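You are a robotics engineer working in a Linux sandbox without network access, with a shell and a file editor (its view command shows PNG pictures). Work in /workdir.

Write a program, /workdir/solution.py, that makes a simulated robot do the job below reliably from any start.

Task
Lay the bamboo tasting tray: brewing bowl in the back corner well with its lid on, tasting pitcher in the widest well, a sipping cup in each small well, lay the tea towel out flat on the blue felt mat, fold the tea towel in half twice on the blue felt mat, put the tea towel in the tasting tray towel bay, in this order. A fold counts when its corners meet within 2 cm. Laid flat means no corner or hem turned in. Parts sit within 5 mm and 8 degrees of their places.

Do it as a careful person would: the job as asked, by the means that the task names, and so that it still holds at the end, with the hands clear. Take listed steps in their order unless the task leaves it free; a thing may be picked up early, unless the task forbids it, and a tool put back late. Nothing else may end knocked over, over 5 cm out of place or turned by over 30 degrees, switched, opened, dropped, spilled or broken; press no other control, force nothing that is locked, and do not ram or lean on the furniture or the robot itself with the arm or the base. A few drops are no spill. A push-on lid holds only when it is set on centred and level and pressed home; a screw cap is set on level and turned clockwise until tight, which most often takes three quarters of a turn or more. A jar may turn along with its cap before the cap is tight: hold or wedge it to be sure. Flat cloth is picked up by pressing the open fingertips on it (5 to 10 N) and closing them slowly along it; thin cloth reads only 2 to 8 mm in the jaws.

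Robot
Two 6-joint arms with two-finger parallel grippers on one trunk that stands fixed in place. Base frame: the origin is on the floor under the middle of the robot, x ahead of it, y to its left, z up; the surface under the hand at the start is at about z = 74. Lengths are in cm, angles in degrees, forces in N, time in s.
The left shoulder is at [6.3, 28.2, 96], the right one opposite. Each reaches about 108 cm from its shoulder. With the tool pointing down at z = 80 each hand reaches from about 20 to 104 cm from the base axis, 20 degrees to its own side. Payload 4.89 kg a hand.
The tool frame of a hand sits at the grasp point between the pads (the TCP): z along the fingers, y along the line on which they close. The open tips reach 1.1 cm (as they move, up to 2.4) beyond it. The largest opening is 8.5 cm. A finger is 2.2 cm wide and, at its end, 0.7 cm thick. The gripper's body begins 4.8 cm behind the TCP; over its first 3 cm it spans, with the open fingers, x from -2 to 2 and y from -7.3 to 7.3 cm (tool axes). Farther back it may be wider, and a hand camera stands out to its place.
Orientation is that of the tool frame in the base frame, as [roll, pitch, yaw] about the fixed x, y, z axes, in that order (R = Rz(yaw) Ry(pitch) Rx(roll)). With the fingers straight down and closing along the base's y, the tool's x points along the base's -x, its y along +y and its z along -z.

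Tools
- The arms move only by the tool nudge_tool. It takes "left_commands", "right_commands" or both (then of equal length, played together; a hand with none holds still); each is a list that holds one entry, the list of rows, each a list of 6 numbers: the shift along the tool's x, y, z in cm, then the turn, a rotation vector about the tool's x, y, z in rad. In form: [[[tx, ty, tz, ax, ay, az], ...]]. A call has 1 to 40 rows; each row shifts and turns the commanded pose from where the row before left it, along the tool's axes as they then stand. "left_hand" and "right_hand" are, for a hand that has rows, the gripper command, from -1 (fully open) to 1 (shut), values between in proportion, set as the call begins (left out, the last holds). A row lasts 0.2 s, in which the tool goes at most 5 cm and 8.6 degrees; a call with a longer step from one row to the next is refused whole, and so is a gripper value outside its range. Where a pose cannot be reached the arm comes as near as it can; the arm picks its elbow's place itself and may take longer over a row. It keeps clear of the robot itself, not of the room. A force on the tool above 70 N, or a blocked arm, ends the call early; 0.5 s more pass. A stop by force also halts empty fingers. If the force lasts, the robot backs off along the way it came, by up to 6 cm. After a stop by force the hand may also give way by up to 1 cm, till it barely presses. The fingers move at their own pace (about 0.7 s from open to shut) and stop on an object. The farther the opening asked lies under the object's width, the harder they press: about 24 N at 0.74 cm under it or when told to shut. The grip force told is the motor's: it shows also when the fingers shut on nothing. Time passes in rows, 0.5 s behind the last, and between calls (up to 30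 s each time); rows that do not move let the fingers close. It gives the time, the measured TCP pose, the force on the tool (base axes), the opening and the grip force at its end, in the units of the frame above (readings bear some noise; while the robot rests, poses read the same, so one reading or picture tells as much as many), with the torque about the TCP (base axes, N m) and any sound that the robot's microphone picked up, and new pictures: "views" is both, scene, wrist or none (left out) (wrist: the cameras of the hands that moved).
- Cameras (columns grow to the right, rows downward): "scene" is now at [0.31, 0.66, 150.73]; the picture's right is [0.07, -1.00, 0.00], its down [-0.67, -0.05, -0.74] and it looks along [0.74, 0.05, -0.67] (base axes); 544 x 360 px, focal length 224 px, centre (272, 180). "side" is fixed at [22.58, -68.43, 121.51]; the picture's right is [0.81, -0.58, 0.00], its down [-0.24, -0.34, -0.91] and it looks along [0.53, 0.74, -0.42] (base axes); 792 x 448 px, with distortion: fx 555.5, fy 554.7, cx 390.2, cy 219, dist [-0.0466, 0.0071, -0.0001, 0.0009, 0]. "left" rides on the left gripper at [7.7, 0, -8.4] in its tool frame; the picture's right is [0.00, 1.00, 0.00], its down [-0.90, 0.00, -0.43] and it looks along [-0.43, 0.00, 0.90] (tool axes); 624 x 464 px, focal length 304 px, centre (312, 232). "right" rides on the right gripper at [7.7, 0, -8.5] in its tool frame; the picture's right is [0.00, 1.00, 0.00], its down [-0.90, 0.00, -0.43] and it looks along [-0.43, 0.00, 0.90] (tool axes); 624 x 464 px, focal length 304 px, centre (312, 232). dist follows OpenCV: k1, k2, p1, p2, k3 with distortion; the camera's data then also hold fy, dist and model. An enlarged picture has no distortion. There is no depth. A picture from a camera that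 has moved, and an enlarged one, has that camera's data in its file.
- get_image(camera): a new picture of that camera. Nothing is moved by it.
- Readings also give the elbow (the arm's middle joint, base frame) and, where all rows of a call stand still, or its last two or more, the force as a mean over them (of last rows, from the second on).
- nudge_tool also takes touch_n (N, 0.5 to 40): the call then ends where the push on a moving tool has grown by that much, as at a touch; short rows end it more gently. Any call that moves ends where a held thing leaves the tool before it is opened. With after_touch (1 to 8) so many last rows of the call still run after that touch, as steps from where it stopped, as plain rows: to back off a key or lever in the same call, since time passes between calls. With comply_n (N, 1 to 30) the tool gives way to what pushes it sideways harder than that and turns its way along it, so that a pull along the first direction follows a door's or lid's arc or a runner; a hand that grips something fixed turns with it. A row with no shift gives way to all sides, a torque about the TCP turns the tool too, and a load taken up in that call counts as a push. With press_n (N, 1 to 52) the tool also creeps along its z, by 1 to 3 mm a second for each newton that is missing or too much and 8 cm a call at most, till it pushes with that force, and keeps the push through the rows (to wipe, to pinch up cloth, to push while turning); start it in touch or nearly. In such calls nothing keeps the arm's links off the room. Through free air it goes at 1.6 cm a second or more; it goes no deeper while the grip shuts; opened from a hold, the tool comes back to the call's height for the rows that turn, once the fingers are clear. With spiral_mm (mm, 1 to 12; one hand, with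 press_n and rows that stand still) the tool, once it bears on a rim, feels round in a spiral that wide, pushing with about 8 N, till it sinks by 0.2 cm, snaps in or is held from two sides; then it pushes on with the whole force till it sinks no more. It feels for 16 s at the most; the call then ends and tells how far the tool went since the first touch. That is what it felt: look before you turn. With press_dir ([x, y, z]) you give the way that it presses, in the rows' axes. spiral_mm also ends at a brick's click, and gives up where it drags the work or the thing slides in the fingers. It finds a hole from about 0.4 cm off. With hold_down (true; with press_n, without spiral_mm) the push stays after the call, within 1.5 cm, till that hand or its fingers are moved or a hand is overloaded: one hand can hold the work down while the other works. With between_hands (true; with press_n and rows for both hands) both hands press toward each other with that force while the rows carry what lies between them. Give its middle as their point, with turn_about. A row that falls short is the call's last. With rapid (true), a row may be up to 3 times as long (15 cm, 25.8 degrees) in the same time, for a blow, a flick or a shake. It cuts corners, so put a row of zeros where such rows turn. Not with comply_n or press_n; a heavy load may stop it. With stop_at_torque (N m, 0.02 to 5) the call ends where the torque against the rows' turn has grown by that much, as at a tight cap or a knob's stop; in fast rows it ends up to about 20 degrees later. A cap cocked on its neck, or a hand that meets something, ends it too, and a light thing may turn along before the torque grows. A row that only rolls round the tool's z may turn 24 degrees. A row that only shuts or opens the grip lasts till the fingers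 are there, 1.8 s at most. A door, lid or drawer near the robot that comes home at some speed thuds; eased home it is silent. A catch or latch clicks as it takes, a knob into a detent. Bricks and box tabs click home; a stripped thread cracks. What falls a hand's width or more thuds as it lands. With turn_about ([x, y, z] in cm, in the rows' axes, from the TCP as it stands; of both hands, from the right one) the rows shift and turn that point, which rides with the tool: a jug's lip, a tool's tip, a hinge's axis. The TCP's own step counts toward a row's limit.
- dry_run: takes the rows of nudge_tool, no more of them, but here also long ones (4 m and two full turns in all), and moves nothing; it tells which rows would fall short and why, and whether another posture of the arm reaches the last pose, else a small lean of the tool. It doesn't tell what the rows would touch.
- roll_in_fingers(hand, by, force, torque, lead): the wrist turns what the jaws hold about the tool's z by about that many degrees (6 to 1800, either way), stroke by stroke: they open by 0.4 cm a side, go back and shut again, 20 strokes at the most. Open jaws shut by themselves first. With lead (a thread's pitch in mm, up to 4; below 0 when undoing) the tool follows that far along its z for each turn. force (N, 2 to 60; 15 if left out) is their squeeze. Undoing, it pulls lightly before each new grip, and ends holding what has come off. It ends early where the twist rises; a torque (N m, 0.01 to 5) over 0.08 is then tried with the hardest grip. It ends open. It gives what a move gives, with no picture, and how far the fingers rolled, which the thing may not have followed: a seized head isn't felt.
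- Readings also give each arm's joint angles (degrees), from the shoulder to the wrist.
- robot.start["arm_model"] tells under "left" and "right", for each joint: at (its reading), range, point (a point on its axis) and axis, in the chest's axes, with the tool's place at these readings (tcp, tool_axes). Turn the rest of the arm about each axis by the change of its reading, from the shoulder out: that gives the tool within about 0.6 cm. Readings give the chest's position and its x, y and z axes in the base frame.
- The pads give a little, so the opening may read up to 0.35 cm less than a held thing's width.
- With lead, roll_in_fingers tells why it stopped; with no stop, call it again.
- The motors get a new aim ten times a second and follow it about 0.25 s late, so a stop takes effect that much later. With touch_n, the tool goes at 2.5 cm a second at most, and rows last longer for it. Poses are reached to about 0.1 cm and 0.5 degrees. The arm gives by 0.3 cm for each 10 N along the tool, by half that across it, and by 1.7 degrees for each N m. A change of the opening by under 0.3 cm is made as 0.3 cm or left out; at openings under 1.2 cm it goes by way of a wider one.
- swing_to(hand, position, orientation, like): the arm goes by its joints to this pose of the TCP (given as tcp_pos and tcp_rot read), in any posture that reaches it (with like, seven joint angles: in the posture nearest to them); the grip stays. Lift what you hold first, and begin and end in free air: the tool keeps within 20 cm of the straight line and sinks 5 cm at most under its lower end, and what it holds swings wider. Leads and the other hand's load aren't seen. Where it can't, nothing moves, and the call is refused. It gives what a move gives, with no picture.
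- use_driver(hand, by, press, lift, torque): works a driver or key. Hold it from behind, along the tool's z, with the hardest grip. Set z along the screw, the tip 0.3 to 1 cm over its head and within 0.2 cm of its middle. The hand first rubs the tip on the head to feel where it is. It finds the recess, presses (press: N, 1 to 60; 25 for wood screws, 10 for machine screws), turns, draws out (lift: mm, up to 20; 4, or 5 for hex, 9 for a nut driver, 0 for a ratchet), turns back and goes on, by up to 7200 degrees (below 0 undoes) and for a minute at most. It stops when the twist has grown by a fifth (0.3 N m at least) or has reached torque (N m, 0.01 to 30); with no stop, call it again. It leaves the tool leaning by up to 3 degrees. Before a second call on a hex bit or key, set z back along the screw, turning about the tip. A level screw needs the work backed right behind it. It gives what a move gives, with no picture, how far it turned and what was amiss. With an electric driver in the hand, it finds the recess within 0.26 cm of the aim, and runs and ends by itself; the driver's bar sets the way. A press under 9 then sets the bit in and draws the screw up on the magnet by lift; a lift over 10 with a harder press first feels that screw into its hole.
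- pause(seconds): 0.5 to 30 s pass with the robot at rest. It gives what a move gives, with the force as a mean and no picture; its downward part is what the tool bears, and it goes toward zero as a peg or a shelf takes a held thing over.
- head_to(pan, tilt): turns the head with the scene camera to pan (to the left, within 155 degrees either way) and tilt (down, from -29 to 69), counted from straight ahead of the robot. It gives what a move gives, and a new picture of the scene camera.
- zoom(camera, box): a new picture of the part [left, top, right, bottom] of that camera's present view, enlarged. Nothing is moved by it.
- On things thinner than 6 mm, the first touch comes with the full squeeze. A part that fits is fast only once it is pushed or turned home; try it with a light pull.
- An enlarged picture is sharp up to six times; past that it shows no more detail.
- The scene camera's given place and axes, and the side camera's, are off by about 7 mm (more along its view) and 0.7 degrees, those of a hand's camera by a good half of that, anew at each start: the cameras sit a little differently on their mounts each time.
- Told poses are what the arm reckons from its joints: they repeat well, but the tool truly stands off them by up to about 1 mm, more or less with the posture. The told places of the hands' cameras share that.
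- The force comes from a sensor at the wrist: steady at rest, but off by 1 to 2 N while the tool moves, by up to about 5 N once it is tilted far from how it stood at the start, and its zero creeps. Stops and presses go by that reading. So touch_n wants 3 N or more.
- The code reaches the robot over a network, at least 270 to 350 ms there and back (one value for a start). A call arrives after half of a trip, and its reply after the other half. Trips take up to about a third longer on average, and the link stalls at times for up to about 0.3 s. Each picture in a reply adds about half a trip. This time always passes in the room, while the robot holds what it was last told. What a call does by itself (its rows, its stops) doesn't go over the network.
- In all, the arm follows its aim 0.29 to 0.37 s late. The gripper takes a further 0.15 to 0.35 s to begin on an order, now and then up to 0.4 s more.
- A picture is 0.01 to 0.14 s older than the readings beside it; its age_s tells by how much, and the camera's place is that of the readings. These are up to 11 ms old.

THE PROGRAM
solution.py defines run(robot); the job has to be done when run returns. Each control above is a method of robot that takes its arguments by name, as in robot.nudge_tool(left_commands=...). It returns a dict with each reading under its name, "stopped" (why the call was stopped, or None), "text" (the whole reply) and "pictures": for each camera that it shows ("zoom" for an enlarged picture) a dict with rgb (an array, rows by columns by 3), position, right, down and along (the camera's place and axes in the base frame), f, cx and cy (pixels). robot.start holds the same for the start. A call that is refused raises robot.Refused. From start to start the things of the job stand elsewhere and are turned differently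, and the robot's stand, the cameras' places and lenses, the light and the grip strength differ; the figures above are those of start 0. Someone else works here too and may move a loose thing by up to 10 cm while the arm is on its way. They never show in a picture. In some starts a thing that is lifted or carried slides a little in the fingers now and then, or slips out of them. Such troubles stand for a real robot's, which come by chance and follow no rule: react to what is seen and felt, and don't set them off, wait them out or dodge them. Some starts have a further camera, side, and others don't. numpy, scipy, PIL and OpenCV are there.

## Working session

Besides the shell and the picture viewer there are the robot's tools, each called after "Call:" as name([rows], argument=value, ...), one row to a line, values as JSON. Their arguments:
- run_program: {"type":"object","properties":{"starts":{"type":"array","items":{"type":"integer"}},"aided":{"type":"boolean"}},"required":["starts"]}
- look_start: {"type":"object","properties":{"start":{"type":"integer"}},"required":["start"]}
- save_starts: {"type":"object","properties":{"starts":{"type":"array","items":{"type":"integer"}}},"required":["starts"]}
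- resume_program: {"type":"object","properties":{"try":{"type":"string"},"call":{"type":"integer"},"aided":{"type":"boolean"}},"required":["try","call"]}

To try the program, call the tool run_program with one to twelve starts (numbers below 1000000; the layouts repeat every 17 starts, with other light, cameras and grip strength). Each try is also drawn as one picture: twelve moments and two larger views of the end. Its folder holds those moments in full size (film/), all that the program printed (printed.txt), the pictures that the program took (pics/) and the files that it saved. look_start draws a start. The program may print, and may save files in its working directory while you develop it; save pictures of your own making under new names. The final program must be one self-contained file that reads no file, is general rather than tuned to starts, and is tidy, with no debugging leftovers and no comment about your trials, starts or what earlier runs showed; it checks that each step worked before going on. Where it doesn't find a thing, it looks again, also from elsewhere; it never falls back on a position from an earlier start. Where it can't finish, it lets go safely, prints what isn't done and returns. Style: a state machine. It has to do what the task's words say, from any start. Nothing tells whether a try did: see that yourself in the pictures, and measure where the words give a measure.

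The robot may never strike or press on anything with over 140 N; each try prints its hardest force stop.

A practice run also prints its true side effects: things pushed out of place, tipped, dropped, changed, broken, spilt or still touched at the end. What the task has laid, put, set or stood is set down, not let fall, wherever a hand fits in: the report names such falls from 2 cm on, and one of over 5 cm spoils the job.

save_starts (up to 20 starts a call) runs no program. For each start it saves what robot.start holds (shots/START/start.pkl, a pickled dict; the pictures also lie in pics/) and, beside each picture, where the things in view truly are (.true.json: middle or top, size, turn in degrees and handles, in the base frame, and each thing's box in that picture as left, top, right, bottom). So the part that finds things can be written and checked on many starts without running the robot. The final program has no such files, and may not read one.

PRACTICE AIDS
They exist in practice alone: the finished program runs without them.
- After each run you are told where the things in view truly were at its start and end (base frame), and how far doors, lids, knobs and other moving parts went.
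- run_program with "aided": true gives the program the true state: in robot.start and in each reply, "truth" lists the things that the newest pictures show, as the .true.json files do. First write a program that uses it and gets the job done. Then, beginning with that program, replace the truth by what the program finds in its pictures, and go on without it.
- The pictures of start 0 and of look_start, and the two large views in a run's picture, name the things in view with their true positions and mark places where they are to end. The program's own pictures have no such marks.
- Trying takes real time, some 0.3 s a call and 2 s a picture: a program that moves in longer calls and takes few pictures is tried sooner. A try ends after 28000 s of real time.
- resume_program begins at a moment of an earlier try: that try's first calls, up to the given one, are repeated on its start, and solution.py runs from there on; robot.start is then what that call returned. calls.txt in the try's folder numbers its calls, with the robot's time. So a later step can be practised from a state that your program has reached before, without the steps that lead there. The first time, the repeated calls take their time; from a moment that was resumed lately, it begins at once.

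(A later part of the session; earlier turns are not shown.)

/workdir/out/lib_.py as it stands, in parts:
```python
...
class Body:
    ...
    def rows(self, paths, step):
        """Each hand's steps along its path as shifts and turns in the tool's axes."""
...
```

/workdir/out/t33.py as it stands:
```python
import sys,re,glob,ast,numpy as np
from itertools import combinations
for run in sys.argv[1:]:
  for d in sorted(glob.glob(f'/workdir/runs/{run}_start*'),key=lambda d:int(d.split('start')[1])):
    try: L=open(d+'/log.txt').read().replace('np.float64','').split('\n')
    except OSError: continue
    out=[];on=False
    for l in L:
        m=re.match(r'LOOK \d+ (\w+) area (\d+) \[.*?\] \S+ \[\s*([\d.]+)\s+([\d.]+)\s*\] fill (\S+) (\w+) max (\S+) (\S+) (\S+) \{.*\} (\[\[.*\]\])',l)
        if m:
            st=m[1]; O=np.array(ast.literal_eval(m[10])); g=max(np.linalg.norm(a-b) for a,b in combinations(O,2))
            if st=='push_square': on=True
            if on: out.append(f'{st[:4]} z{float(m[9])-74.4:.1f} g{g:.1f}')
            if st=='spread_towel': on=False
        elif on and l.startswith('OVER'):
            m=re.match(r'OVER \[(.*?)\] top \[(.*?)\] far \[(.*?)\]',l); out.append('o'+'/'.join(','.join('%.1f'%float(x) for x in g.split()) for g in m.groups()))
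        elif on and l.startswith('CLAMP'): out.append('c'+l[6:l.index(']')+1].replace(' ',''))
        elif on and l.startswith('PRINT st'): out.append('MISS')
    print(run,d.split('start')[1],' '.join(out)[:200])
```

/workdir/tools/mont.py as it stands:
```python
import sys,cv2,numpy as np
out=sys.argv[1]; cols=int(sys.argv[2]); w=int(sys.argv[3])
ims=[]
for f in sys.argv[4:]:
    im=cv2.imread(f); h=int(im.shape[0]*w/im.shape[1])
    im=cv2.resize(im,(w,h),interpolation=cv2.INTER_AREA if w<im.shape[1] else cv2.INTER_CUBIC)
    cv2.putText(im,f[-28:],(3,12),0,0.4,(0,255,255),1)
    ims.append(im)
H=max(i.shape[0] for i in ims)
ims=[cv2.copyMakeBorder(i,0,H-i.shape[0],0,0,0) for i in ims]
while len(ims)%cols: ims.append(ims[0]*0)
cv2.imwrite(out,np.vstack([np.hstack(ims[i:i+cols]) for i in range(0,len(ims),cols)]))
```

Call:
run_program(starts=[0,1,2,3,4,5,6,7,8,9,10,11], aided=true)

```text
start 0: the program ran to its end; ended at 329 s after 156 calls; force stops 0; side effects: none; picture: runs/041_start0/film.png
truly, at the start (base frame, cm): bamboo tasting tray middle [73.7, 30.3, 75.1], turned -91.0 degrees; brewing bowl middle [91.9, 48.8, 76.4], turned -7.0 degrees; tasting pitcher middle [90.9, 25.2, 76.4], turned -3.0 degrees; sipping cup middle [91.5, 16.2, 75.4], turned 2.0 degrees; sipping cup middle [104.1, 18.1, 75.4], turned -13.0 degrees; brewing bowl lid middle [96.8, 34.3, 75.3], turned 4.0 degrees; tea towel middle [77.4, -31.9, 75.4], its own corners [[80.0, -33.5, 74.1], [85.5, -37.3, 74.1], [72.6, -39.1, 74.1], [66.9, -22.2, 74.7]], 37% lying open; blue felt mat top [81.0, -5.5, 74.4], turned -90.0 degrees; tasting tray towel bay top [73.6, 23.5, 74.6], turned -91.0 degrees; bamboo size sign middle [74.0, -56.0, 80.9], turned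 -85.0 degrees
truly, at the end (base frame, cm): bamboo tasting tray middle [73.6, 30.2, 75.1], turned -91.0 degrees; brewing bowl middle [91.9, 48.8, 76.4], turned -7.0 degrees; tasting pitcher middle [90.9, 25.2, 76.4], turned -3.0 degrees; sipping cup middle [91.5, 16.2, 75.4], turned 2.0 degrees; sipping cup middle [104.1, 18.1, 75.4], turned -13.0 degrees; brewing bowl lid middle [96.8, 34.3, 75.3], turned 4.0 degrees; tea towel middle [73.4, 23.7, 75.2], its own corners [[66.8, 17.1, 75.0], [66.8, 17.0, 74.8], [66.6, 17.1, 74.7], [67.6, 16.9, 75.3]], 26% lying open; blue felt mat top [81.0, -5.5, 74.4], turned -90.0 degrees; tasting tray towel bay top [73.5, 23.4, 74.6], turned -91.0 degrees

start 1: the program ran to its end; ended at 417 s after 193 calls; force stops 0; side effects: none; picture: runs/041_start1/film.png
truly, at the start (base frame, cm): bamboo tasting tray middle [72.2, 36.6, 75.1], turned -86.0 degrees; brewing bowl middle [93.8, 48.5, 76.4], turned 17.0 degrees; tasting pitcher middle [94.2, 27.5, 76.4], turned -7.0 degrees; sipping cup middle [89.0, 16.7, 75.4], turned 9.0 degrees; sipping cup middle [104.8, 15.4, 75.4], turned -21.0 degrees; brewing bowl lid middle [96.0, 35.7, 75.3], turned 3.0 degrees; tea towel middle [77.4, -31.9, 75.4], its own corners [[80.0, -33.5, 74.1], [85.5, -37.3, 74.1], [72.6, -39.1, 74.1], [66.9, -22.2, 74.7]], 37% lying open; blue felt mat top [81.0, -5.5, 74.4], turned -90.0 degrees; tasting tray towel bay top [72.7, 29.8, 74.6], turned -86.0 degrees; bamboo size sign middle [74.0, -56.0, 80.9], turned -85.0 degrees; folded green t-shirt middle [74.3, -55.7, 77.1], turned -89.0 degrees; folded green t-shirt middle [75.4, -56.4, 75.0], turned -91.0 degrees
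truly, at the end (base frame, cm): bamboo tasting tray middle [72.1, 36.6, 75.1], turned -86.0 degrees; brewing bowl middle [93.8, 48.5, 76.4], turned 17.0 degrees; tasting pitcher middle [94.2, 27.5, 76.4], turned -7.0 degrees; sipping cup middle [89.0, 16.7, 75.4], turned 9.0 degrees; sipping cup middle [104.8, 15.4, 75.4], turned -21.0 degrees; brewing bowl lid middle [96.0, 35.7, 75.3], turned 3.0 degrees; tea towel middle [73.1, 30.1, 75.0], its own corners [[66.1, 23.2, 74.8], [66.4, 23.2, 74.7], [66.7, 23.4, 75.2], [66.3, 23.7, 75.2]], 26% lying open; blue felt mat top [81.0, -5.5, 74.4], turned -90.0 degrees; tasting tray towel bay top [72.6, 29.8, 74.6], turned -86.0 degrees

start 2: the program ran to its end; ended at 332 s after 160 calls; force stops 0; side effects: none; picture: runs/041_start2/film.png
truly, at the start (base frame, cm): bamboo tasting tray middle [74.0, 32.7, 75.1], turned -86.0 degrees; brewing bowl middle [93.2, 45.3, 76.4], turned 11.0 degrees; tasting pitcher middle [94.6, 27.7, 76.4], turned -10.0 degrees; sipping cup middle [90.8, 19.5, 75.4], turned -14.0 degrees; sipping cup middle [101.0, 17.4, 75.4], turned 21.0 degrees; brewing bowl lid middle [96.8, 35.9, 75.3], turned 2.0 degrees; tea towel middle [77.4, -31.9, 75.4], its own corners [[80.0, -33.5, 74.1], [85.5, -37.3, 74.1], [72.6, -39.1, 74.1], [66.9, -22.2, 74.7]], 37% lying open; blue felt mat top [81.0, -5.5, 74.4], turned -90.0 degrees; tasting tray towel bay top [74.4, 25.9, 74.6], turned -86.0 degrees
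truly, at the end (base frame, cm): bamboo tasting tray middle [73.9, 32.6, 75.1], turned -86.0 degrees; brewing bowl middle [93.2, 45.3, 76.4], turned 11.0 degrees; tasting pitcher middle [94.6, 27.7, 76.4], turned -10.0 degrees; sipping cup middle [90.8, 19.5, 75.4], turned -14.0 degrees; sipping cup middle [101.0, 17.4, 75.4], turned 21.0 degrees; brewing bowl lid middle [96.8, 35.9, 75.3], turned 2.0 degrees; tea towel middle [74.5, 26.3, 75.1], its own corners [[68.5, 18.6, 74.8], [69.3, 19.1, 74.8], [68.9, 19.2, 74.7], [69.3, 18.6, 75.2]], 26% lying open; blue felt mat top [81.0, -5.5, 74.4], turned -90.0 degrees; tasting tray towel bay top [74.4, 25.8, 74.6], turned -86.0 degrees

start 3: the program ran to its end; ended at 443 s after 212 calls; force stops 0; side effects: none; picture: runs/041_start3/film.png
truly, at the start (base frame, cm): bamboo tasting tray middle [72.8, 36.4, 75.1], turned -96.0 degrees; brewing bowl middle [94.2, 49.5, 76.4], turned -22.0 degrees; tasting pitcher middle [92.6, 27.2, 76.4], turned -4.0 degrees; sipping cup middle [91.0, 15.9, 75.4], turned 3.0 degrees; sipping cup middle [103.6, 7.7, 75.4], turned -34.0 degrees; brewing bowl lid middle [95.3, 38.0, 75.3], turned -14.0 degrees; tea towel middle [77.4, -31.9, 75.4], its own corners [[80.0, -33.5, 74.1], [85.5, -37.3, 74.1], [72.6, -39.1, 74.1], [66.9, -22.2, 74.7]], 37% lying open; blue felt mat top [81.0, -5.5, 74.4], turned -90.0 degrees; tasting tray towel bay top [72.1, 29.6, 74.6], turned -96.0 degrees; bamboo size sign middle [74.0, -56.0, 80.9], turned -85.0 degrees; folded green t-shirt middle [74.3, -55.7, 77.1], turned -89.0 degrees; folded green t-shirt middle [75.4, -56.4, 75.0], turned -91.0 degrees
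truly, at the end (base frame, cm): bamboo tasting tray middle [72.8, 36.4, 75.1], turned -96.0 degrees; brewing bowl middle [94.2, 49.5, 76.4], turned -22.0 degrees; tasting pitcher middle [92.6, 27.2, 76.4], turned -4.0 degrees; sipping cup middle [91.0, 15.9, 75.4], turned 3.0 degrees; sipping cup middle [103.6, 7.7, 75.4], turned -34.0 degrees; brewing bowl lid middle [95.3, 38.0, 75.3], turned -14.0 degrees; tea towel middle [72.3, 29.9, 75.0], its own corners [[65.0, 24.5, 75.5], [64.5, 24.7, 75.5], [64.9, 24.3, 74.8], [64.9, 24.4, 74.7]], 26% lying open; blue felt mat top [81.0, -5.5, 74.4], turned -90.0 degrees; tasting tray towel bay top [72.1, 29.6, 74.6], turned -96.0 degrees

start 4: the program ran to its end; ended at 337 s after 156 calls; force stops 0; side effects: none; picture: runs/041_start4/film.png
truly, at the start (base frame, cm): bamboo tasting tray middle [71.6, 35.5, 75.1], turned -88.0 degrees; brewing bowl middle [101.4, 36.8, 76.4], turned -3.0 degrees; tasting pitcher middle [87.8, 26.3, 76.4], turned 12.0 degrees; sipping cup middle [91.0, 16.3, 75.4], turned 5.0 degrees; sipping cup middle [96.4, 24.9, 75.4], turned -22.0 degrees; brewing bowl lid middle [91.4, 40.0, 75.3], turned 3.0 degrees; tea towel middle [77.4, -31.9, 75.4], its own corners [[80.0, -33.5, 74.1], [85.5, -37.3, 74.1], [72.6, -39.1, 74.1], [66.9, -22.2, 74.7]], 37% lying open; blue felt mat top [81.0, -5.5, 74.4], turned -90.0 degrees; tasting tray towel bay top [71.8, 28.7, 74.6], turned -88.0 degrees; bamboo size sign middle [74.0, -56.0, 80.9], turned -85.0 degrees; folded green t-shirt middle [74.3, -55.7, 77.1], turned -89.0 degrees; folded green t-shirt middle [75.4, -56.4, 75.0], turned -91.0 degrees
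truly, at the end (base frame, cm): bamboo tasting tray middle [71.5, 35.5, 75.1], turned -88.0 degrees; brewing bowl middle [101.4, 36.8, 76.4], turned -3.0 degrees; tasting pitcher middle [87.8, 26.3, 76.4], turned 12.0 degrees; sipping cup middle [91.0, 16.3, 75.4], turned 5.0 degrees; sipping cup middle [96.4, 24.9, 75.4], turned -22.0 degrees; brewing bowl lid middle [91.4, 40.0, 75.3], turned 3.0 degrees; tea towel middle [72.0, 29.2, 75.1], its own corners [[65.9, 21.8, 75.0], [66.4, 22.0, 74.9], [66.1, 21.8, 74.7], [66.8, 21.9, 75.3]], 25% lying open; blue felt mat top [81.0, -5.5, 74.4], turned -90.0 degrees; tasting tray towel bay top [71.7, 28.7, 74.6], turned -88.0 degrees

start 5: the program ran to its end; ended at 427 s after 199 calls; force stops 0; side effects: none; picture: runs/041_start5/film.png
truly, at the start (base frame, cm): bamboo tasting tray middle [73.3, 36.4, 75.1], turned -94.0 degrees; brewing bowl middle [97.3, 47.7, 76.4], turned 16.0 degrees; tasting pitcher middle [94.0, 28.0, 76.4], turned 0.0 degrees; sipping cup middle [91.6, 17.1, 75.4], turned 4.0 degrees; sipping cup middle [100.4, 19.0, 75.4], turned 5.0 degrees; brewing bowl lid middle [97.5, 35.9, 75.3], turned 3.0 degrees; tea towel middle [77.4, -31.9, 75.4], its own corners [[80.0, -33.5, 74.1], [85.5, -37.3, 74.1], [72.6, -39.1, 74.1], [66.9, -22.2, 74.7]], 37% lying open; blue felt mat top [81.0, -5.5, 74.4], turned -90.0 degrees; tasting tray towel bay top [72.8, 29.6, 74.6], turned -94.0 degrees
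truly, at the end (base frame, cm): bamboo tasting tray middle [73.2, 36.3, 75.1], turned -95.0 degrees; brewing bowl middle [97.3, 47.7, 76.4], turned 16.0 degrees; tasting pitcher middle [94.0, 28.0, 76.4], turned 0.0 degrees; sipping cup middle [91.6, 17.1, 75.4], turned 4.0 degrees; sipping cup middle [100.4, 19.0, 75.4], turned 5.0 degrees; brewing bowl lid middle [97.5, 35.9, 75.3], turned 3.0 degrees; tea towel middle [72.5, 30.4, 75.1], its own corners [[65.7, 24.0, 75.1], [66.1, 23.6, 75.0], [64.8, 24.6, 74.8], [66.2, 23.6, 74.7]], 27% lying open; blue felt mat top [81.0, -5.5, 74.4], turned -90.0 degrees; tasting tray towel bay top [72.6, 29.5, 74.6], turned -95.0 degrees

start 6: the program ran to its end; ended at 329 s after 159 calls; force stops 0; side effects: none; picture: runs/041_start6/film.png
truly, at the start (base frame, cm): bamboo tasting tray middle [72.8, 34.3, 75.1], turned -91.0 degrees; brewing bowl middle [97.0, 44.5, 76.4], turned -24.0 degrees; tasting pitcher middle [93.6, 26.7, 76.4], turned 4.0 degrees; sipping cup middle [89.1, 18.6, 75.4], turned -23.0 degrees; sipping cup middle [103.5, 18.4, 75.4], turned -5.0 degrees; brewing bowl lid middle [95.8, 35.2, 75.3], turned 4.0 degrees; tea towel middle [77.4, -31.9, 75.4], its own corners [[80.0, -33.5, 74.1], [85.5, -37.3, 74.1], [72.6, -39.1, 74.1], [66.9, -22.2, 74.7]], 37% lying open; blue felt mat top [81.0, -5.5, 74.4], turned -90.0 degrees; tasting tray towel bay top [72.6, 27.5, 74.6], turned -91.0 degrees; bamboo size sign middle [74.0, -56.0, 80.9], turned -85.0 degrees; folded green t-shirt middle [74.3, -55.7, 77.1], turned -89.0 degrees
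truly, at the end (base frame, cm): bamboo tasting tray middle [72.8, 34.3, 75.1], turned -91.0 degrees; brewing bowl middle [97.0, 44.5, 76.4], turned -24.0 degrees; tasting pitcher middle [93.6, 26.7, 76.4], turned 4.0 degrees; sipping cup middle [89.1, 18.6, 75.4], turned -23.0 degrees; sipping cup middle [103.5, 18.4, 75.4], turned -5.0 degrees; brewing bowl lid middle [95.8, 35.2, 75.3], turned 4.0 degrees; tea towel middle [72.2, 27.5, 75.0], its own corners [[65.1, 20.9, 75.0], [64.9, 21.3, 74.9], [64.9, 21.2, 74.7], [66.2, 20.8, 75.3]], 26% lying open; blue felt mat top [81.0, -5.5, 74.4], turned -90.0 degrees; tasting tray towel bay top [72.6, 27.5, 74.6], turned -91.0 degrees

start 7: the program ran to its end; ended at 404 s after 193 calls; force stops 0; side effects: none; picture: runs/041_start7/film.png
truly, at the start (base frame, cm): bamboo tasting tray middle [74.0, 35.4, 75.1], turned -88.0 degrees; brewing bowl middle [92.3, 44.0, 76.4], turned 4.0 degrees; tasting pitcher middle [91.5, 27.5, 76.4], turned -6.0 degrees; sipping cup middle [90.3, 15.4, 75.4], turned -2.0 degrees; sipping cup middle [104.9, 16.1, 75.4], turned 22.0 degrees; brewing bowl lid middle [94.0, 35.7, 75.3], turned -6.0 degrees; tea towel middle [77.4, -31.9, 75.4], its own corners [[80.0, -33.5, 74.1], [85.5, -37.3, 74.1], [72.6, -39.1, 74.1], [66.9, -22.2, 74.7]], 37% lying open; blue felt mat top [81.0, -5.5, 74.4], turned -90.0 degrees; tasting tray towel bay top [74.2, 28.6, 74.6], turned -88.0 degrees
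truly, at the end (base frame, cm): bamboo tasting tray middle [74.0, 35.4, 75.1], turned -89.0 degrees; brewing bowl middle [92.3, 44.0, 76.4], turned 4.0 degrees; tasting pitcher middle [91.5, 27.5, 76.4], turned -6.0 degrees; sipping cup middle [90.3, 15.4, 75.4], turned -2.0 degrees; sipping cup middle [104.9, 16.1, 75.4], turned 22.0 degrees; brewing bowl lid middle [94.0, 35.7, 75.3], turned -6.0 degrees; tea towel middle [74.5, 28.4, 75.0], its own corners [[67.0, 22.4, 74.8], [67.7, 22.0, 74.7], [67.7, 21.8, 75.1], [67.4, 22.0, 75.0]], 27% lying open; blue felt mat top [81.0, -5.5, 74.4], turned -90.0 degrees; tasting tray towel bay top [74.2, 28.6, 74.6], turned -89.0 degrees

start 8: the program ran to its end; ended at 325 s after 160 calls; force stops 0; side effects: none; picture: runs/041_start8/film.png
truly, at the start (base frame, cm): bamboo tasting tray middle [74.0, 32.0, 75.1], turned -90.0 degrees; brewing bowl middle [96.0, 47.1, 76.4], turned -3.0 degrees; tasting pitcher middle [91.9, 27.1, 76.4], turned -2.0 degrees; sipping cup middle [91.3, 14.8, 75.4], turned -3.0 degrees; sipping cup middle [100.4, 12.9, 75.4], turned 26.0 degrees; brewing bowl lid middle [92.5, 35.7, 75.3], turned 27.0 degrees; tea towel middle [77.4, -31.9, 75.4], its own corners [[80.0, -33.5, 74.1], [85.5, -37.3, 74.1], [72.6, -39.1, 74.1], [66.9, -22.2, 74.7]], 37% lying open; blue felt mat top [81.0, -5.5, 74.4], turned -90.0 degrees; tasting tray towel bay top [74.0, 25.2, 74.6], turned -90.0 degrees; bamboo size sign middle [74.0, -56.0, 80.9], turned -85.0 degrees; folded green t-shirt middle [74.3, -55.7, 77.1], turned -89.0 degrees; folded green t-shirt middle [75.4, -56.4, 75.0], turned -91.0 degrees
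truly, at the end (base frame, cm): bamboo tasting tray middle [74.0, 32.0, 75.1], turned -90.0 degrees; brewing bowl middle [96.0, 47.1, 76.4], turned -3.0 degrees; tasting pitcher middle [91.9, 27.1, 76.4], turned -2.0 degrees; sipping cup middle [91.3, 14.8, 75.4], turned -3.0 degrees; sipping cup middle [100.4, 12.9, 75.4], turned 26.0 degrees; brewing bowl lid middle [92.5, 35.7, 75.3], turned 27.0 degrees; tea towel middle [74.4, 26.1, 75.1], its own corners [[68.2, 18.6, 75.0], [68.8, 18.8, 74.9], [68.7, 18.8, 74.7], [68.7, 18.7, 75.2]], 26% lying open; blue felt mat top [81.0, -5.5, 74.4], turned -90.0 degrees; tasting tray towel bay top [74.0, 25.2, 74.6], turned -90.0 degrees

start 9: the program ran to its end; ended at 428 s after 202 calls; force stops 0; side effects: none; picture: runs/041_start9/film.png
truly, at the start (base frame, cm): bamboo tasting tray middle [74.6, 33.8, 75.1], turned -89.0 degrees; brewing bowl middle [97.5, 47.7, 76.4], turned -1.0 degrees; tasting pitcher middle [94.3, 27.3, 76.4], turned -4.0 degrees; sipping cup middle [91.3, 14.4, 75.4], turned -11.0 degrees; sipping cup middle [101.4, 19.7, 75.4], turned -2.0 degrees; brewing bowl lid middle [91.2, 39.7, 75.3], turned 1.0 degrees; tea towel middle [77.4, -31.9, 75.4], its own corners [[80.0, -33.5, 74.1], [85.5, -37.3, 74.1], [72.6, -39.1, 74.1], [66.9, -22.2, 74.7]], 37% lying open; blue felt mat top [81.0, -5.5, 74.4], turned -90.0 degrees; tasting tray towel bay top [74.7, 27.0, 74.6], turned -89.0 degrees
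truly, at the end (base frame, cm): bamboo tasting tray middle [74.6, 33.8, 75.1], turned -89.0 degrees; brewing bowl middle [97.5, 47.7, 76.4], turned -1.0 degrees; tasting pitcher middle [94.3, 27.3, 76.4], turned -4.0 degrees; sipping cup middle [91.3, 14.4, 75.4], turned -11.0 degrees; sipping cup middle [101.4, 19.7, 75.4], turned -2.0 degrees; brewing bowl lid middle [91.2, 39.7, 75.3], turned 1.0 degrees; tea towel middle [77.5, 0.5, 75.1], its own corners [[66.1, 5.6, 74.6], [66.5, 5.9, 74.5], [82.7, -14.6, 74.7], [82.2, -13.9, 75.3]], 42% lying open; blue felt mat top [81.0, -5.5, 74.4], turned -90.0 degrees; tasting tray towel bay top [74.7, 27.0, 74.6], turned -89.0 degrees

start 10: the program ran to its end; ended at 411 s after 184 calls; force stops 0; side effects: none; picture: runs/041_start10/film.png
truly, at the start (base frame, cm): bamboo tasting tray middle [72.3, 32.0, 75.1], turned -94.0 degrees; brewing bowl middle [94.5, 45.7, 76.4], turned 5.0 degrees; tasting pitcher middle [90.5, 24.4, 76.4], turned -9.0 degrees; sipping cup middle [89.6, 16.9, 75.4], turned -2.0 degrees; sipping cup middle [99.0, 15.8, 75.4], turned 11.0 degrees; brewing bowl lid middle [96.7, 35.4, 75.3], turned -15.0 degrees; tea towel middle [77.4, -31.9, 75.4], its own corners [[80.0, -33.5, 74.1], [85.5, -37.3, 74.1], [72.6, -39.1, 74.1], [66.9, -22.2, 74.7]], 37% lying open; blue felt mat top [81.0, -5.5, 74.4], turned -90.0 degrees; tasting tray towel bay top [71.8, 25.2, 74.6], turned -94.0 degrees
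truly, at the end (base frame, cm): bamboo tasting tray middle [72.3, 32.0, 75.1], turned -94.0 degrees; brewing bowl middle [94.5, 45.7, 76.4], turned 5.0 degrees; tasting pitcher middle [90.5, 24.4, 76.4], turned -9.0 degrees; sipping cup middle [89.6, 16.9, 75.4], turned -2.0 degrees; sipping cup middle [99.0, 15.8, 75.4], turned 11.0 degrees; brewing bowl lid middle [96.7, 35.4, 75.3], turned -15.0 degrees; tea towel middle [76.9, 0.5, 75.1], its own corners [[63.3, 7.5, 74.5], [81.2, -12.5, 74.5], [80.8, -11.8, 74.7], [64.2, 9.2, 74.9]], 37% lying open; blue felt mat top [81.0, -5.5, 74.4], turned -90.0 degrees; tasting tray towel bay top [71.8, 25.2, 74.6], turned -94.0 degrees

start 11: the program ran to its end; ended at 436 s after 201 calls; force stops 0; side effects: none; picture: runs/041_start11/film.png
truly, at the start (base frame, cm): bamboo tasting tray middle [73.4, 36.6, 75.1], turned -89.0 degrees; brewing bowl middle [98.4, 43.9, 76.4], turned 2.0 degrees; tasting pitcher middle [94.1, 27.2, 76.4], turned -5.0 degrees; sipping cup middle [90.1, 15.4, 75.4], turned -16.0 degrees; sipping cup middle [102.1, 9.8, 75.4], turned -13.0 degrees; brewing bowl lid middle [90.5, 35.5, 75.3], turned 1.0 degrees; tea towel middle [77.4, -31.9, 75.4], its own corners [[80.0, -33.5, 74.1], [85.5, -37.3, 74.1], [72.6, -39.1, 74.1], [66.9, -22.2, 74.7]], 37% lying open; blue felt mat top [81.0, -5.5, 74.4], turned -90.0 degrees; tasting tray towel bay top [73.6, 29.8, 74.6], turned -89.0 degrees; bamboo size sign middle [74.0, -56.0, 80.9], turned -85.0 degrees; folded green t-shirt middle [74.3, -55.7, 77.1], turned -89.0 degrees; folded green t-shirt middle [75.4, -56.4, 75.0], turned -91.0 degrees
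truly, at the end (base frame, cm): bamboo tasting tray middle [73.4, 36.6, 75.1], turned -89.0 degrees; brewing bowl middle [98.4, 43.9, 76.4], turned 2.0 degrees; tasting pitcher middle [94.1, 27.2, 76.4], turned -5.0 degrees; sipping cup middle [90.1, 15.4, 75.4], turned -16.0 degrees; sipping cup middle [102.1, 9.8, 75.4], turned -13.0 degrees; brewing bowl lid middle [90.5, 35.5, 75.3], turned 1.0 degrees; tea towel middle [73.1, 4.5, 75.7], its own corners [[65.1, 5.4, 74.7], [68.2, 5.8, 75.5], [62.6, 8.4, 74.5], [76.9, -8.3, 75.4]], 29% lying open; blue felt mat top [81.0, -5.5, 74.4], turned -90.0 degrees; tasting tray towel bay top [73.6, 29.8, 74.6], turned -89.0 degrees
```

```bash
cd /workdir; python3 tools/s.py 041 | cut -c1-620; python3 out/t33.py 041
```

```text
0: Vonce fold_o(805 z5.3) slide_(28.0x14.5 .99 g0.8) o3.5,3.1 fold_a(27.6x14.8 .95 g1.7) c[0.23,0.29] push_s(14.2x14.7 .99 g0.8) o4.4,4.0 stow_s(10.8x15.0 .94 g1.5) - c[1.07,0.43] inspec(14.2x14.4 .97 g1.2) <Done.>
1: Vtwice spread(780 z5.9) fold_o(783 z5.8) slide_(30.0x13.4 .97 g0.6) o3.3,3.2 fold_a(28.5x13.5 .95 g0.5) c[0.24,0.29] push_s(14.9x13.8 .99 g1.1) o2.3,2.8 push_s(13.3x14.0 .96 g1.5) o3.7,4.2 stow_s(10.9x14.1 .94 g1.9) - c[0.43,0.43] inspec(15.0x13.5 .98 g0.7) <Done.>
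2: Vonce fold_o(793 z5.5) slide_(28.0x14.7 .97 g0.7) o3.2,3.2 fold_a(27.5x14.9 .94 g1.8) c[0.23,0.23] push_s(14.3x15.0 .97 g1.3) o3.8,3.8 stow_s(11.7x15.2 .90 g1.6) - c[0.39,0.39] inspec(14.1x14.6 .98 g0.9) <Done.>
3: Vtwice spread(772 z6.2) fold_o(776 z5.7) slide_(30.1x13.5 .97 g0.5) o3.1,3.3 fold_a(28.6x13.5 .94 g0.5) <fold_again: the fingers did not catch all layers> o3.0,3.3 fold_a(27.4x13.7 .96 g28.7) <fold_again: the fingers did not catch all layers> o2.9,3.2 fold_a(27.4x13.7 .95 g28.7) c[0.24,0.24] push_s(15.6x13.9 .96 g1.1) o3.2,3.9 stow_s(14.1x14.1 .94 g1.2) - c[0.39,0.39] inspec(15.2x13.7 .97 g0.9) <Done.>
4: Vonce fold_o(801 z5.4) slide_(27.9x14.8 .98 g0.8) o3.4,3.3 fold_a(27.2x14.9 .94 g1.1) c[0.25,0.28] push_s(14.2x14.8 .99 g0.7) o3.5,3.5 stow_s(12.8x14.8 .95 g0.7) - c[0.4,0.43] inspec(13.9x14.7 .98 g1.0) <Done.>
5: Vtwice spread(799 z5.4) fold_o(777 z5.7) slide_(30.0x13.8 .97 g0.5) o3.5,4.0 fold_a(29.1x13.8 .94 g2.7) <fold_again: the fingers did not catch all layers> o3.0,3.4 fold_a(27.1x13.8 .97 g28.0) c[0.24,0.24] push_s(15.4x13.9 .98 g1.7) o4.1,4.2 stow_s(13.2x14.0 .90 g1.8) - c[0.35,0.4] inspec(15.9x13.6 .96 g1.7) <Done.>
6: Vonce fold_o(790 z5.9) slide_(28.0x14.8 .97 g0.8) o3.3,3.1 fold_a(27.4x14.9 .95 g1.6) c[0.24,0.24] push_s(14.1x14.9 .98 g0.8) o3.8,4.3 stow_s(10.8x15.1 .95 g1.3) - c[0.36,0.41] inspec(14.1x14.6 .98 g1.5) <Done.>
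7: Vtwice spread(781 z5.9) fold_o(788 z5.5) slide_(30.2x13.6 .97 g0.4) o3.2,3.3 fold_a(28.9x13.6 .96 g0.4) c[0.23,0.29] push_s(14.9x14.2 .98 g1.0) o2.3,2.9 push_s(13.7x14.0 .96 g1.5) o3.6,4.1 stow_s(11.9x14.1 .93 g2.4) - c[0.43,0.43] inspec(15.3x13.6 .97 g1.0) <Done.>
8: Vonce fold_o(789 z6.0) slide_(27.9x14.8 .97 g0.5) o3.3,3.3 fold_a(27.3x14.9 .94 g1.4) c[0.25,0.29] push_s(14.2x14.8 .99 g0.8) o3.8,3.9 stow_s(11.1x14.8 .93 g1.3) - c[0.4,0.4] inspec(13.9x14.7 .98 g0.6) <Done.>
9: Vtwice spread(800 z5.5) fold_o(792 z5.3) slide_(30.1x13.5 .97 g1.4) o3.0,3.4 fold_a(27.9x13.6 .96 g1.1) c[0.21,0.23] push_s(16.0x13.9 .94 g2.2) push_s(13.4x13.8 .86 g2.4) o0.7,4.1 push_s(12.3x14.0 .83 g2.4) o0.3,4.3 draw_b(10.9x14.0 .82 g2.2) spread(17.0x14.5 .89 g3.7) spread(13.8x28.9 .81 g26.1) <Not done: lay the towel out flat on the mat; fold the towel in h>
10: Vonce fold_o(800 z5.3) slide_(28.1x14.8 .98 g0.6) o3.5,3.2 fold_a(27.5x14.8 .95 g1.6) c[0.25,0.25] push_s(14.2x14.7 .99 g0.9) o4.6,0.0 push_s(8.9x14.9 .97 g1.6) draw_b(7.3x14.9 .98 g1.8) spread(14.2x14.9 .98 g0.9) spread(28.4x15.0 .68 g26.8) <spread_towel: the fingers did not catch the towel> spread(28.4x14.6 .69 g27.6) <Not done: lay the towel out flat on the mat; fold the towel in h>
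11: Vtwice spread(795 z5.7) fold_o(780 z5.6) slide_(30.2x13.4 .97 g0.5) o3.2,3.5 fold_a(28.5x13.4 .95 g0.7) c[0.23,0.27] push_s(14.7x14.0 .98 g5.3) push_s(11.5x13.8 .92 g5.7) o2.5,0.0 push_s(10.5x14.1 .94 g5.9) o-6.0,4.3 draw_b(10.3x14.1 .93 g5.9) spread(14.8x13.8 .95 g3.9) spread(13.9x23.7 .65 g22.0) <Not done: lay the towel out flat on the mat; fold the towel in h>
041 0 push z1.5 g0.8 o4.4,4.0/1.3,1.6/5.3,5.1 stow z1.4 g1.5 c[1.07,0.43] insp z2.2 g1.2
041 1 push z1.5 g1.1 o2.3,2.8/1.8,2.4/3.7,4.0 push z2.2 g1.5 o3.7,4.2/1.1,1.8/5.2,5.7 stow z2.0 g1.9 c[0.43,0.43] insp z1.7 g0.7
041 2 push z2.2 g1.3 o3.8,3.9/1.0,2.3/4.9,4.5 stow z2.3 g1.6 c[0.39,0.39] insp z2.6 g0.9
041 3 push z1.8 g1.1 o3.2,3.9/2.0,2.8/3.9,4.3 stow z2.2 g1.2 c[0.39,0.39] insp z2.1 g0.9
041 4 push z1.5 g0.7 o3.5,3.5/2.3,2.6/4.3,4.0 stow z2.2 g0.7 c[0.4,0.43] insp z2.6 g1.0
041 5 push z2.2 g1.7 o4.1,4.2/1.7,2.1/4.9,4.5 stow z2.0 g1.8 c[0.35,0.4] insp z2.2 g1.7
041 6 push z1.5 g0.8 o3.9,4.2/1.2,1.6/4.9,4.8 stow z2.0 g1.3 c[0.36,0.41] insp z2.0 g1.5
041 7 push z1.4 g1.0 o2.3,2.9/1.9,2.5/3.0,3.7 push z2.1 g1.5 o3.6,4.1/1.2,2.2/4.3,5.3 stow z2.1 g2.4 c[0.43,0.43] insp z1.6 g1.0
041 8 push z1.5 g0.8 o3.8,3.9/1.6,2.0/4.6,5.5 stow z2.3 g1.3 c[0.4,0.4] insp z2.4 g0.6
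041 9 push z2.7 g2.2 push z3.3 g2.4 o0.7,4.1/1.1,2.6/8.8,5.6 push z3.1 g2.4 o0.2,4.3/0.6,1.4/15.4,6.1 draw z2.9 g2.2 spre z2.0 g3.7
041 10 push z1.7 g0.9 o4.6,0.0/0.9,0.4/6.2,8.0 push z1.9 g1.6 draw z1.8 g1.8 spre z1.7 g0.9
041 11 push z3.2 g5.3 push z3.0 g5.7 o2.5,0.0/1.7,1.2/7.2,6.9 push z2.4 g5.9 o-6.0,4.3/-6.0,2.2/8.2,6.6 draw z2.2 g5.9 spre z3.2 g3.9
```

```bash
cd /workdir && cat > out/t35.py <<'E'
import sys,glob,cv2,numpy as np
run,h=sys.argv[1:3]; rows=[]
for s in sys.argv[3:]:
    d=f'runs/{run}_start{s}'; ims=[]
    for k in 'abc':
        f=sorted(glob.glob(f'{d}/s_*_{k}_{h}.png'))[-1]; im=cv2.imread(f)[110:400,130:494]
        im=cv2.rotate(im,cv2.ROTATE_90_CLOCKWISE if h=='r' else cv2.ROTATE_90_COUNTERCLOCKWISE); cv2.putText(im,s+k,(4,16),0,.6,(0,255,255),2); ims.append(im)
    rows.append(np.hstack(ims))
if len(rows)%2: rows.append(rows[0]*0)
cv2.imwrite('out/m.png',np.vstack([np.hstack(rows[i:i+2]) for i in range(0,len(rows),2)]))
E
python3 out/t35.py 041 l 0 1 2 5 6 7
```

```text
(no output)
```

View /workdir/out/m.png

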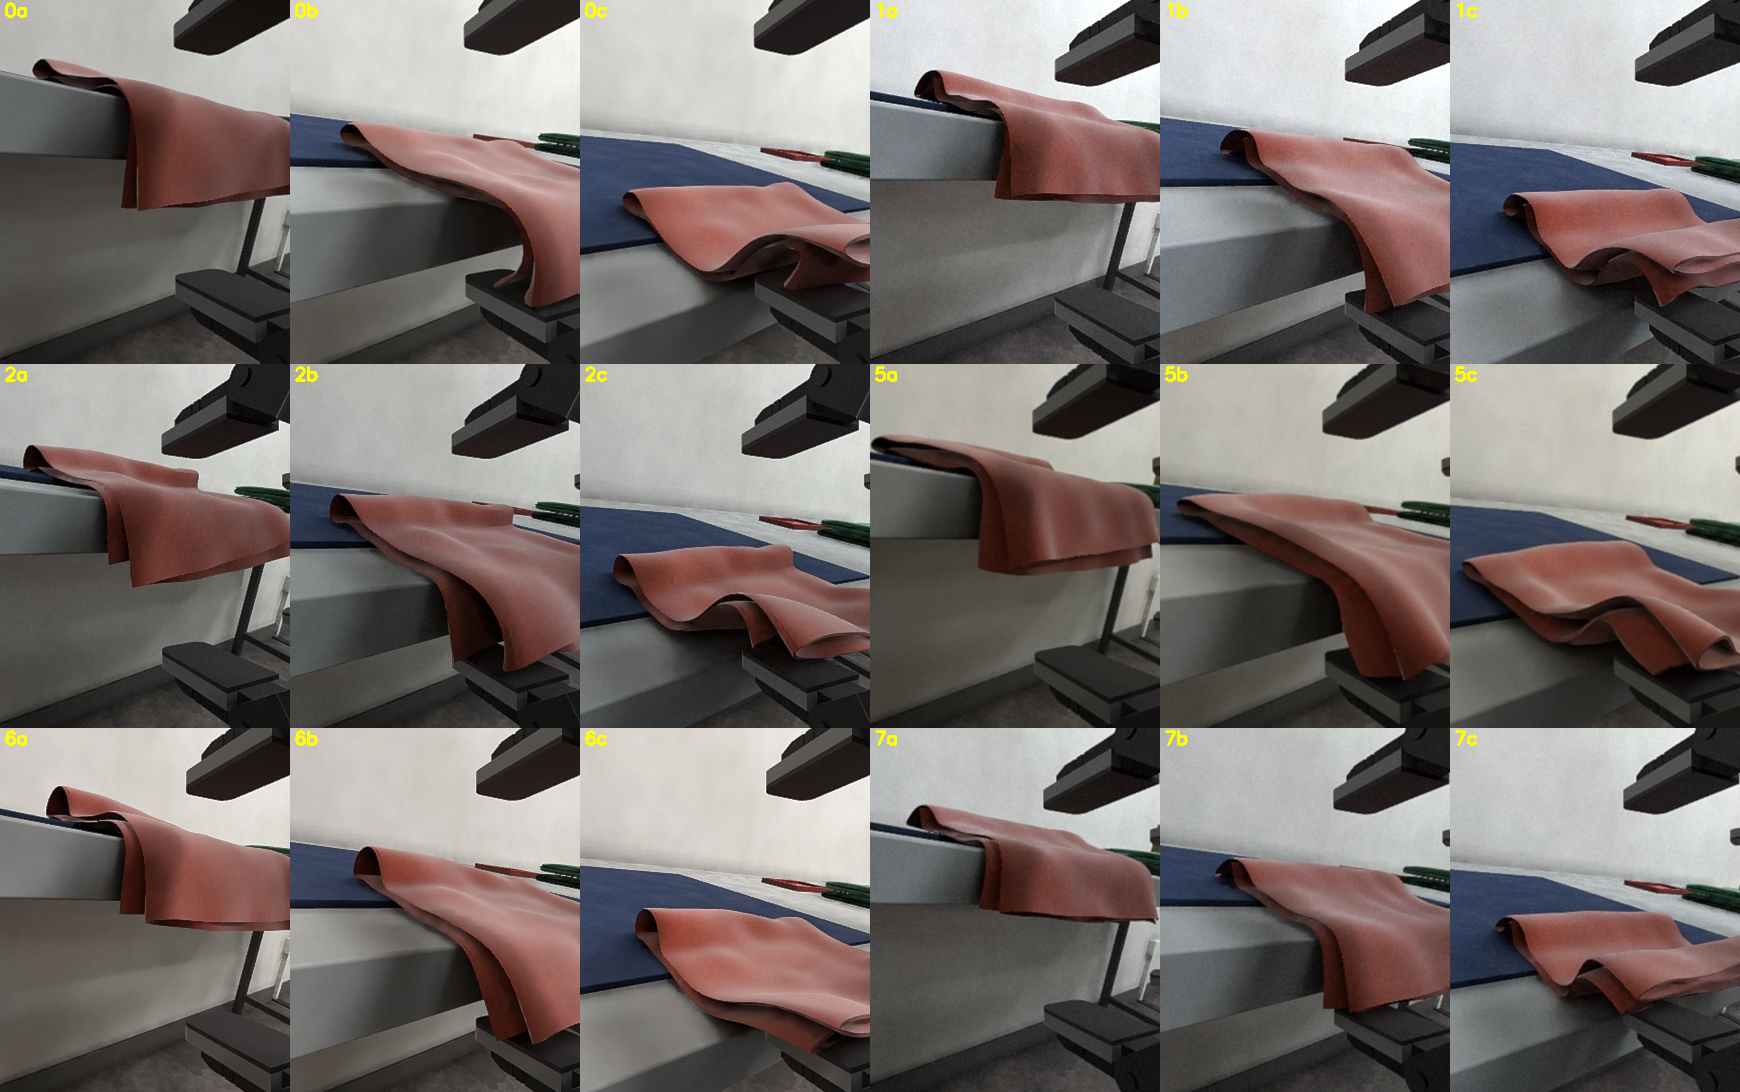

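```bash
cd /workdir && python3 out/t35.py 041 r 0 2 3 4 6 8
```

```text
(no output)
```

View /workdir/out/m.png

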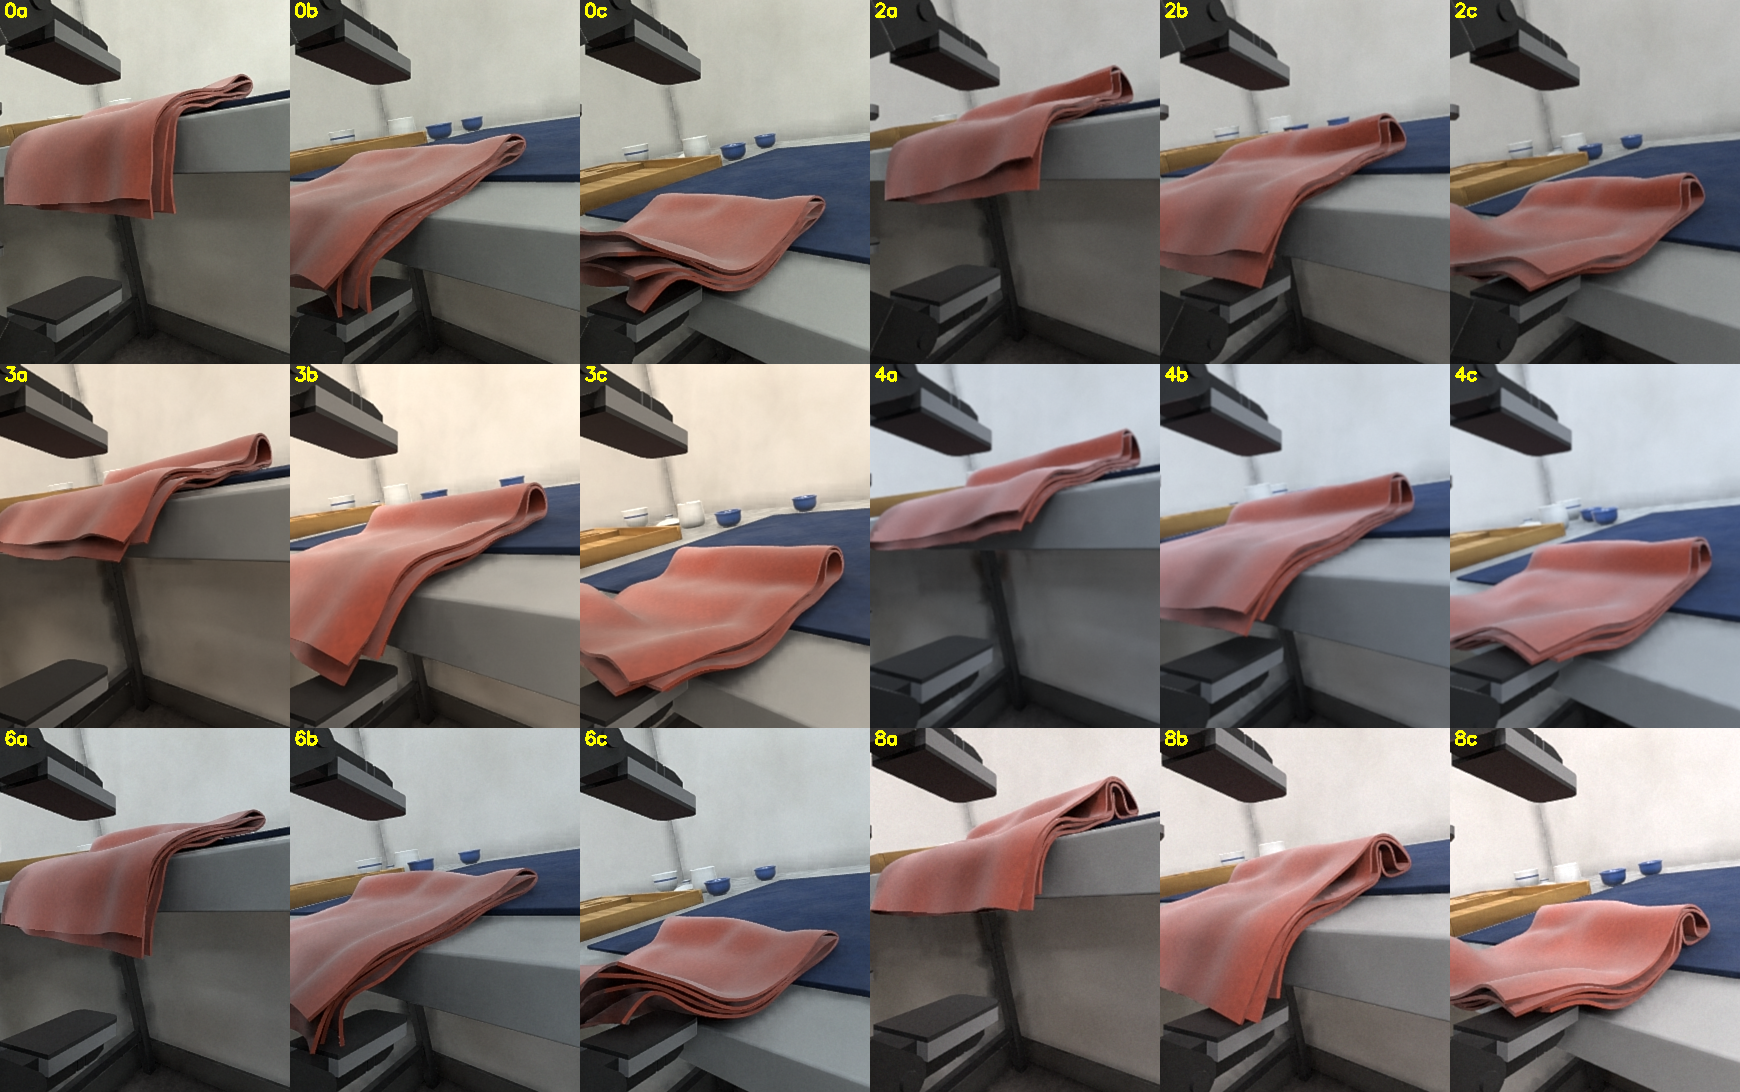

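```bash
cd /workdir && f=""; for s in 10 9 11; do f="$f $(ls runs/041_start$s/v_*.png | tail -n +3 | head -8 | tail -7 | head -6)"; done; python3 tools/mont.py out/m.png 6 280 $f; grep -h "^OVER\|^CLAMP" runs/041_start{10,9,11}/log.txt | sed 's/np.float64//g' | cut -c1-250
```

```text
OVER [3.46 3.18] top [1.4  2.26] far [2.99 2.97] true [(1.7, -2.1, -13), (2.3, -0.6, -13)]
CLAMP [0.25, 0.25] 3.66 HELD [[57.3, -12.5, 78.2], [83.2, -11.8, 74.5], [83.3, -11.8, 74.7], [57.7, -12.4, 78.2]] [59.18 -0.79 77.65] [ 59.2  -10.05  77.68]
OVER [4.61 0.  ] top [0.88 0.4 ] far [6.23 7.97] true [(2.0, -5.6, -12), (1.3, -5.1, -12), (1.1, -5.1, -12), (2.6, -4.7, -12)]
OVER [3.01 3.39] top [0.68 1.15] far [3.27 3.4 ] true [(1.6, -2.5, -11), (1.3, -2.4, -12)]
CLAMP [0.21, 0.23] 3.59 HELD [[57.1, -11.3, 78.3], [57.4, -11.0, 78.1], [85.1, -11.1, 74.5], [84.6, -11.6, 75.3]] [59.08 -0.41 77.69] [59.14 -8.71 77.67]
OVER [0.68 4.13] top [1.05 2.65] far [8.76 5.61] true [(2.5, -0.6, -12), (2.0, -0.8, -12), (2.7, -2.4, -12), (1.1, -0.7, -12)]
OVER [0.25 4.28] top [0.6  1.38] far [15.36  6.12] true [(2.2, -3.2, -12), (1.8, -3.1, -12), (1.3, -4.8, -11), (0.9, -2.7, -12)]
OVER [3.24 3.46] top [0.68 1.64] far [3.37 3.19] true [(1.7, -1.9, -12), (1.2, -2.4, -12)]
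CLAMP [0.23, 0.27] 3.66 HELD [[58.0, -11.6, 78.2], [58.0, -11.5, 78.0], [85.3, -11.0, 74.6], [85.0, -11.2, 74.6]] [59.12 -0.69 77.65] [59.22 -8.55 77.7 ]
OVER [2.5 0. ] top [1.73 1.25] far [7.19 6.89] true [(1.8, -2.0, -13), (-0.3, 0.1, -13)]
OVER [-5.98  4.31] top [-5.98  2.17] far [8.25 6.6 ] true [(1.7, -2.5, -13), (-0.9, 0.8, -12), (-0.3, 0.1, -13)]
```

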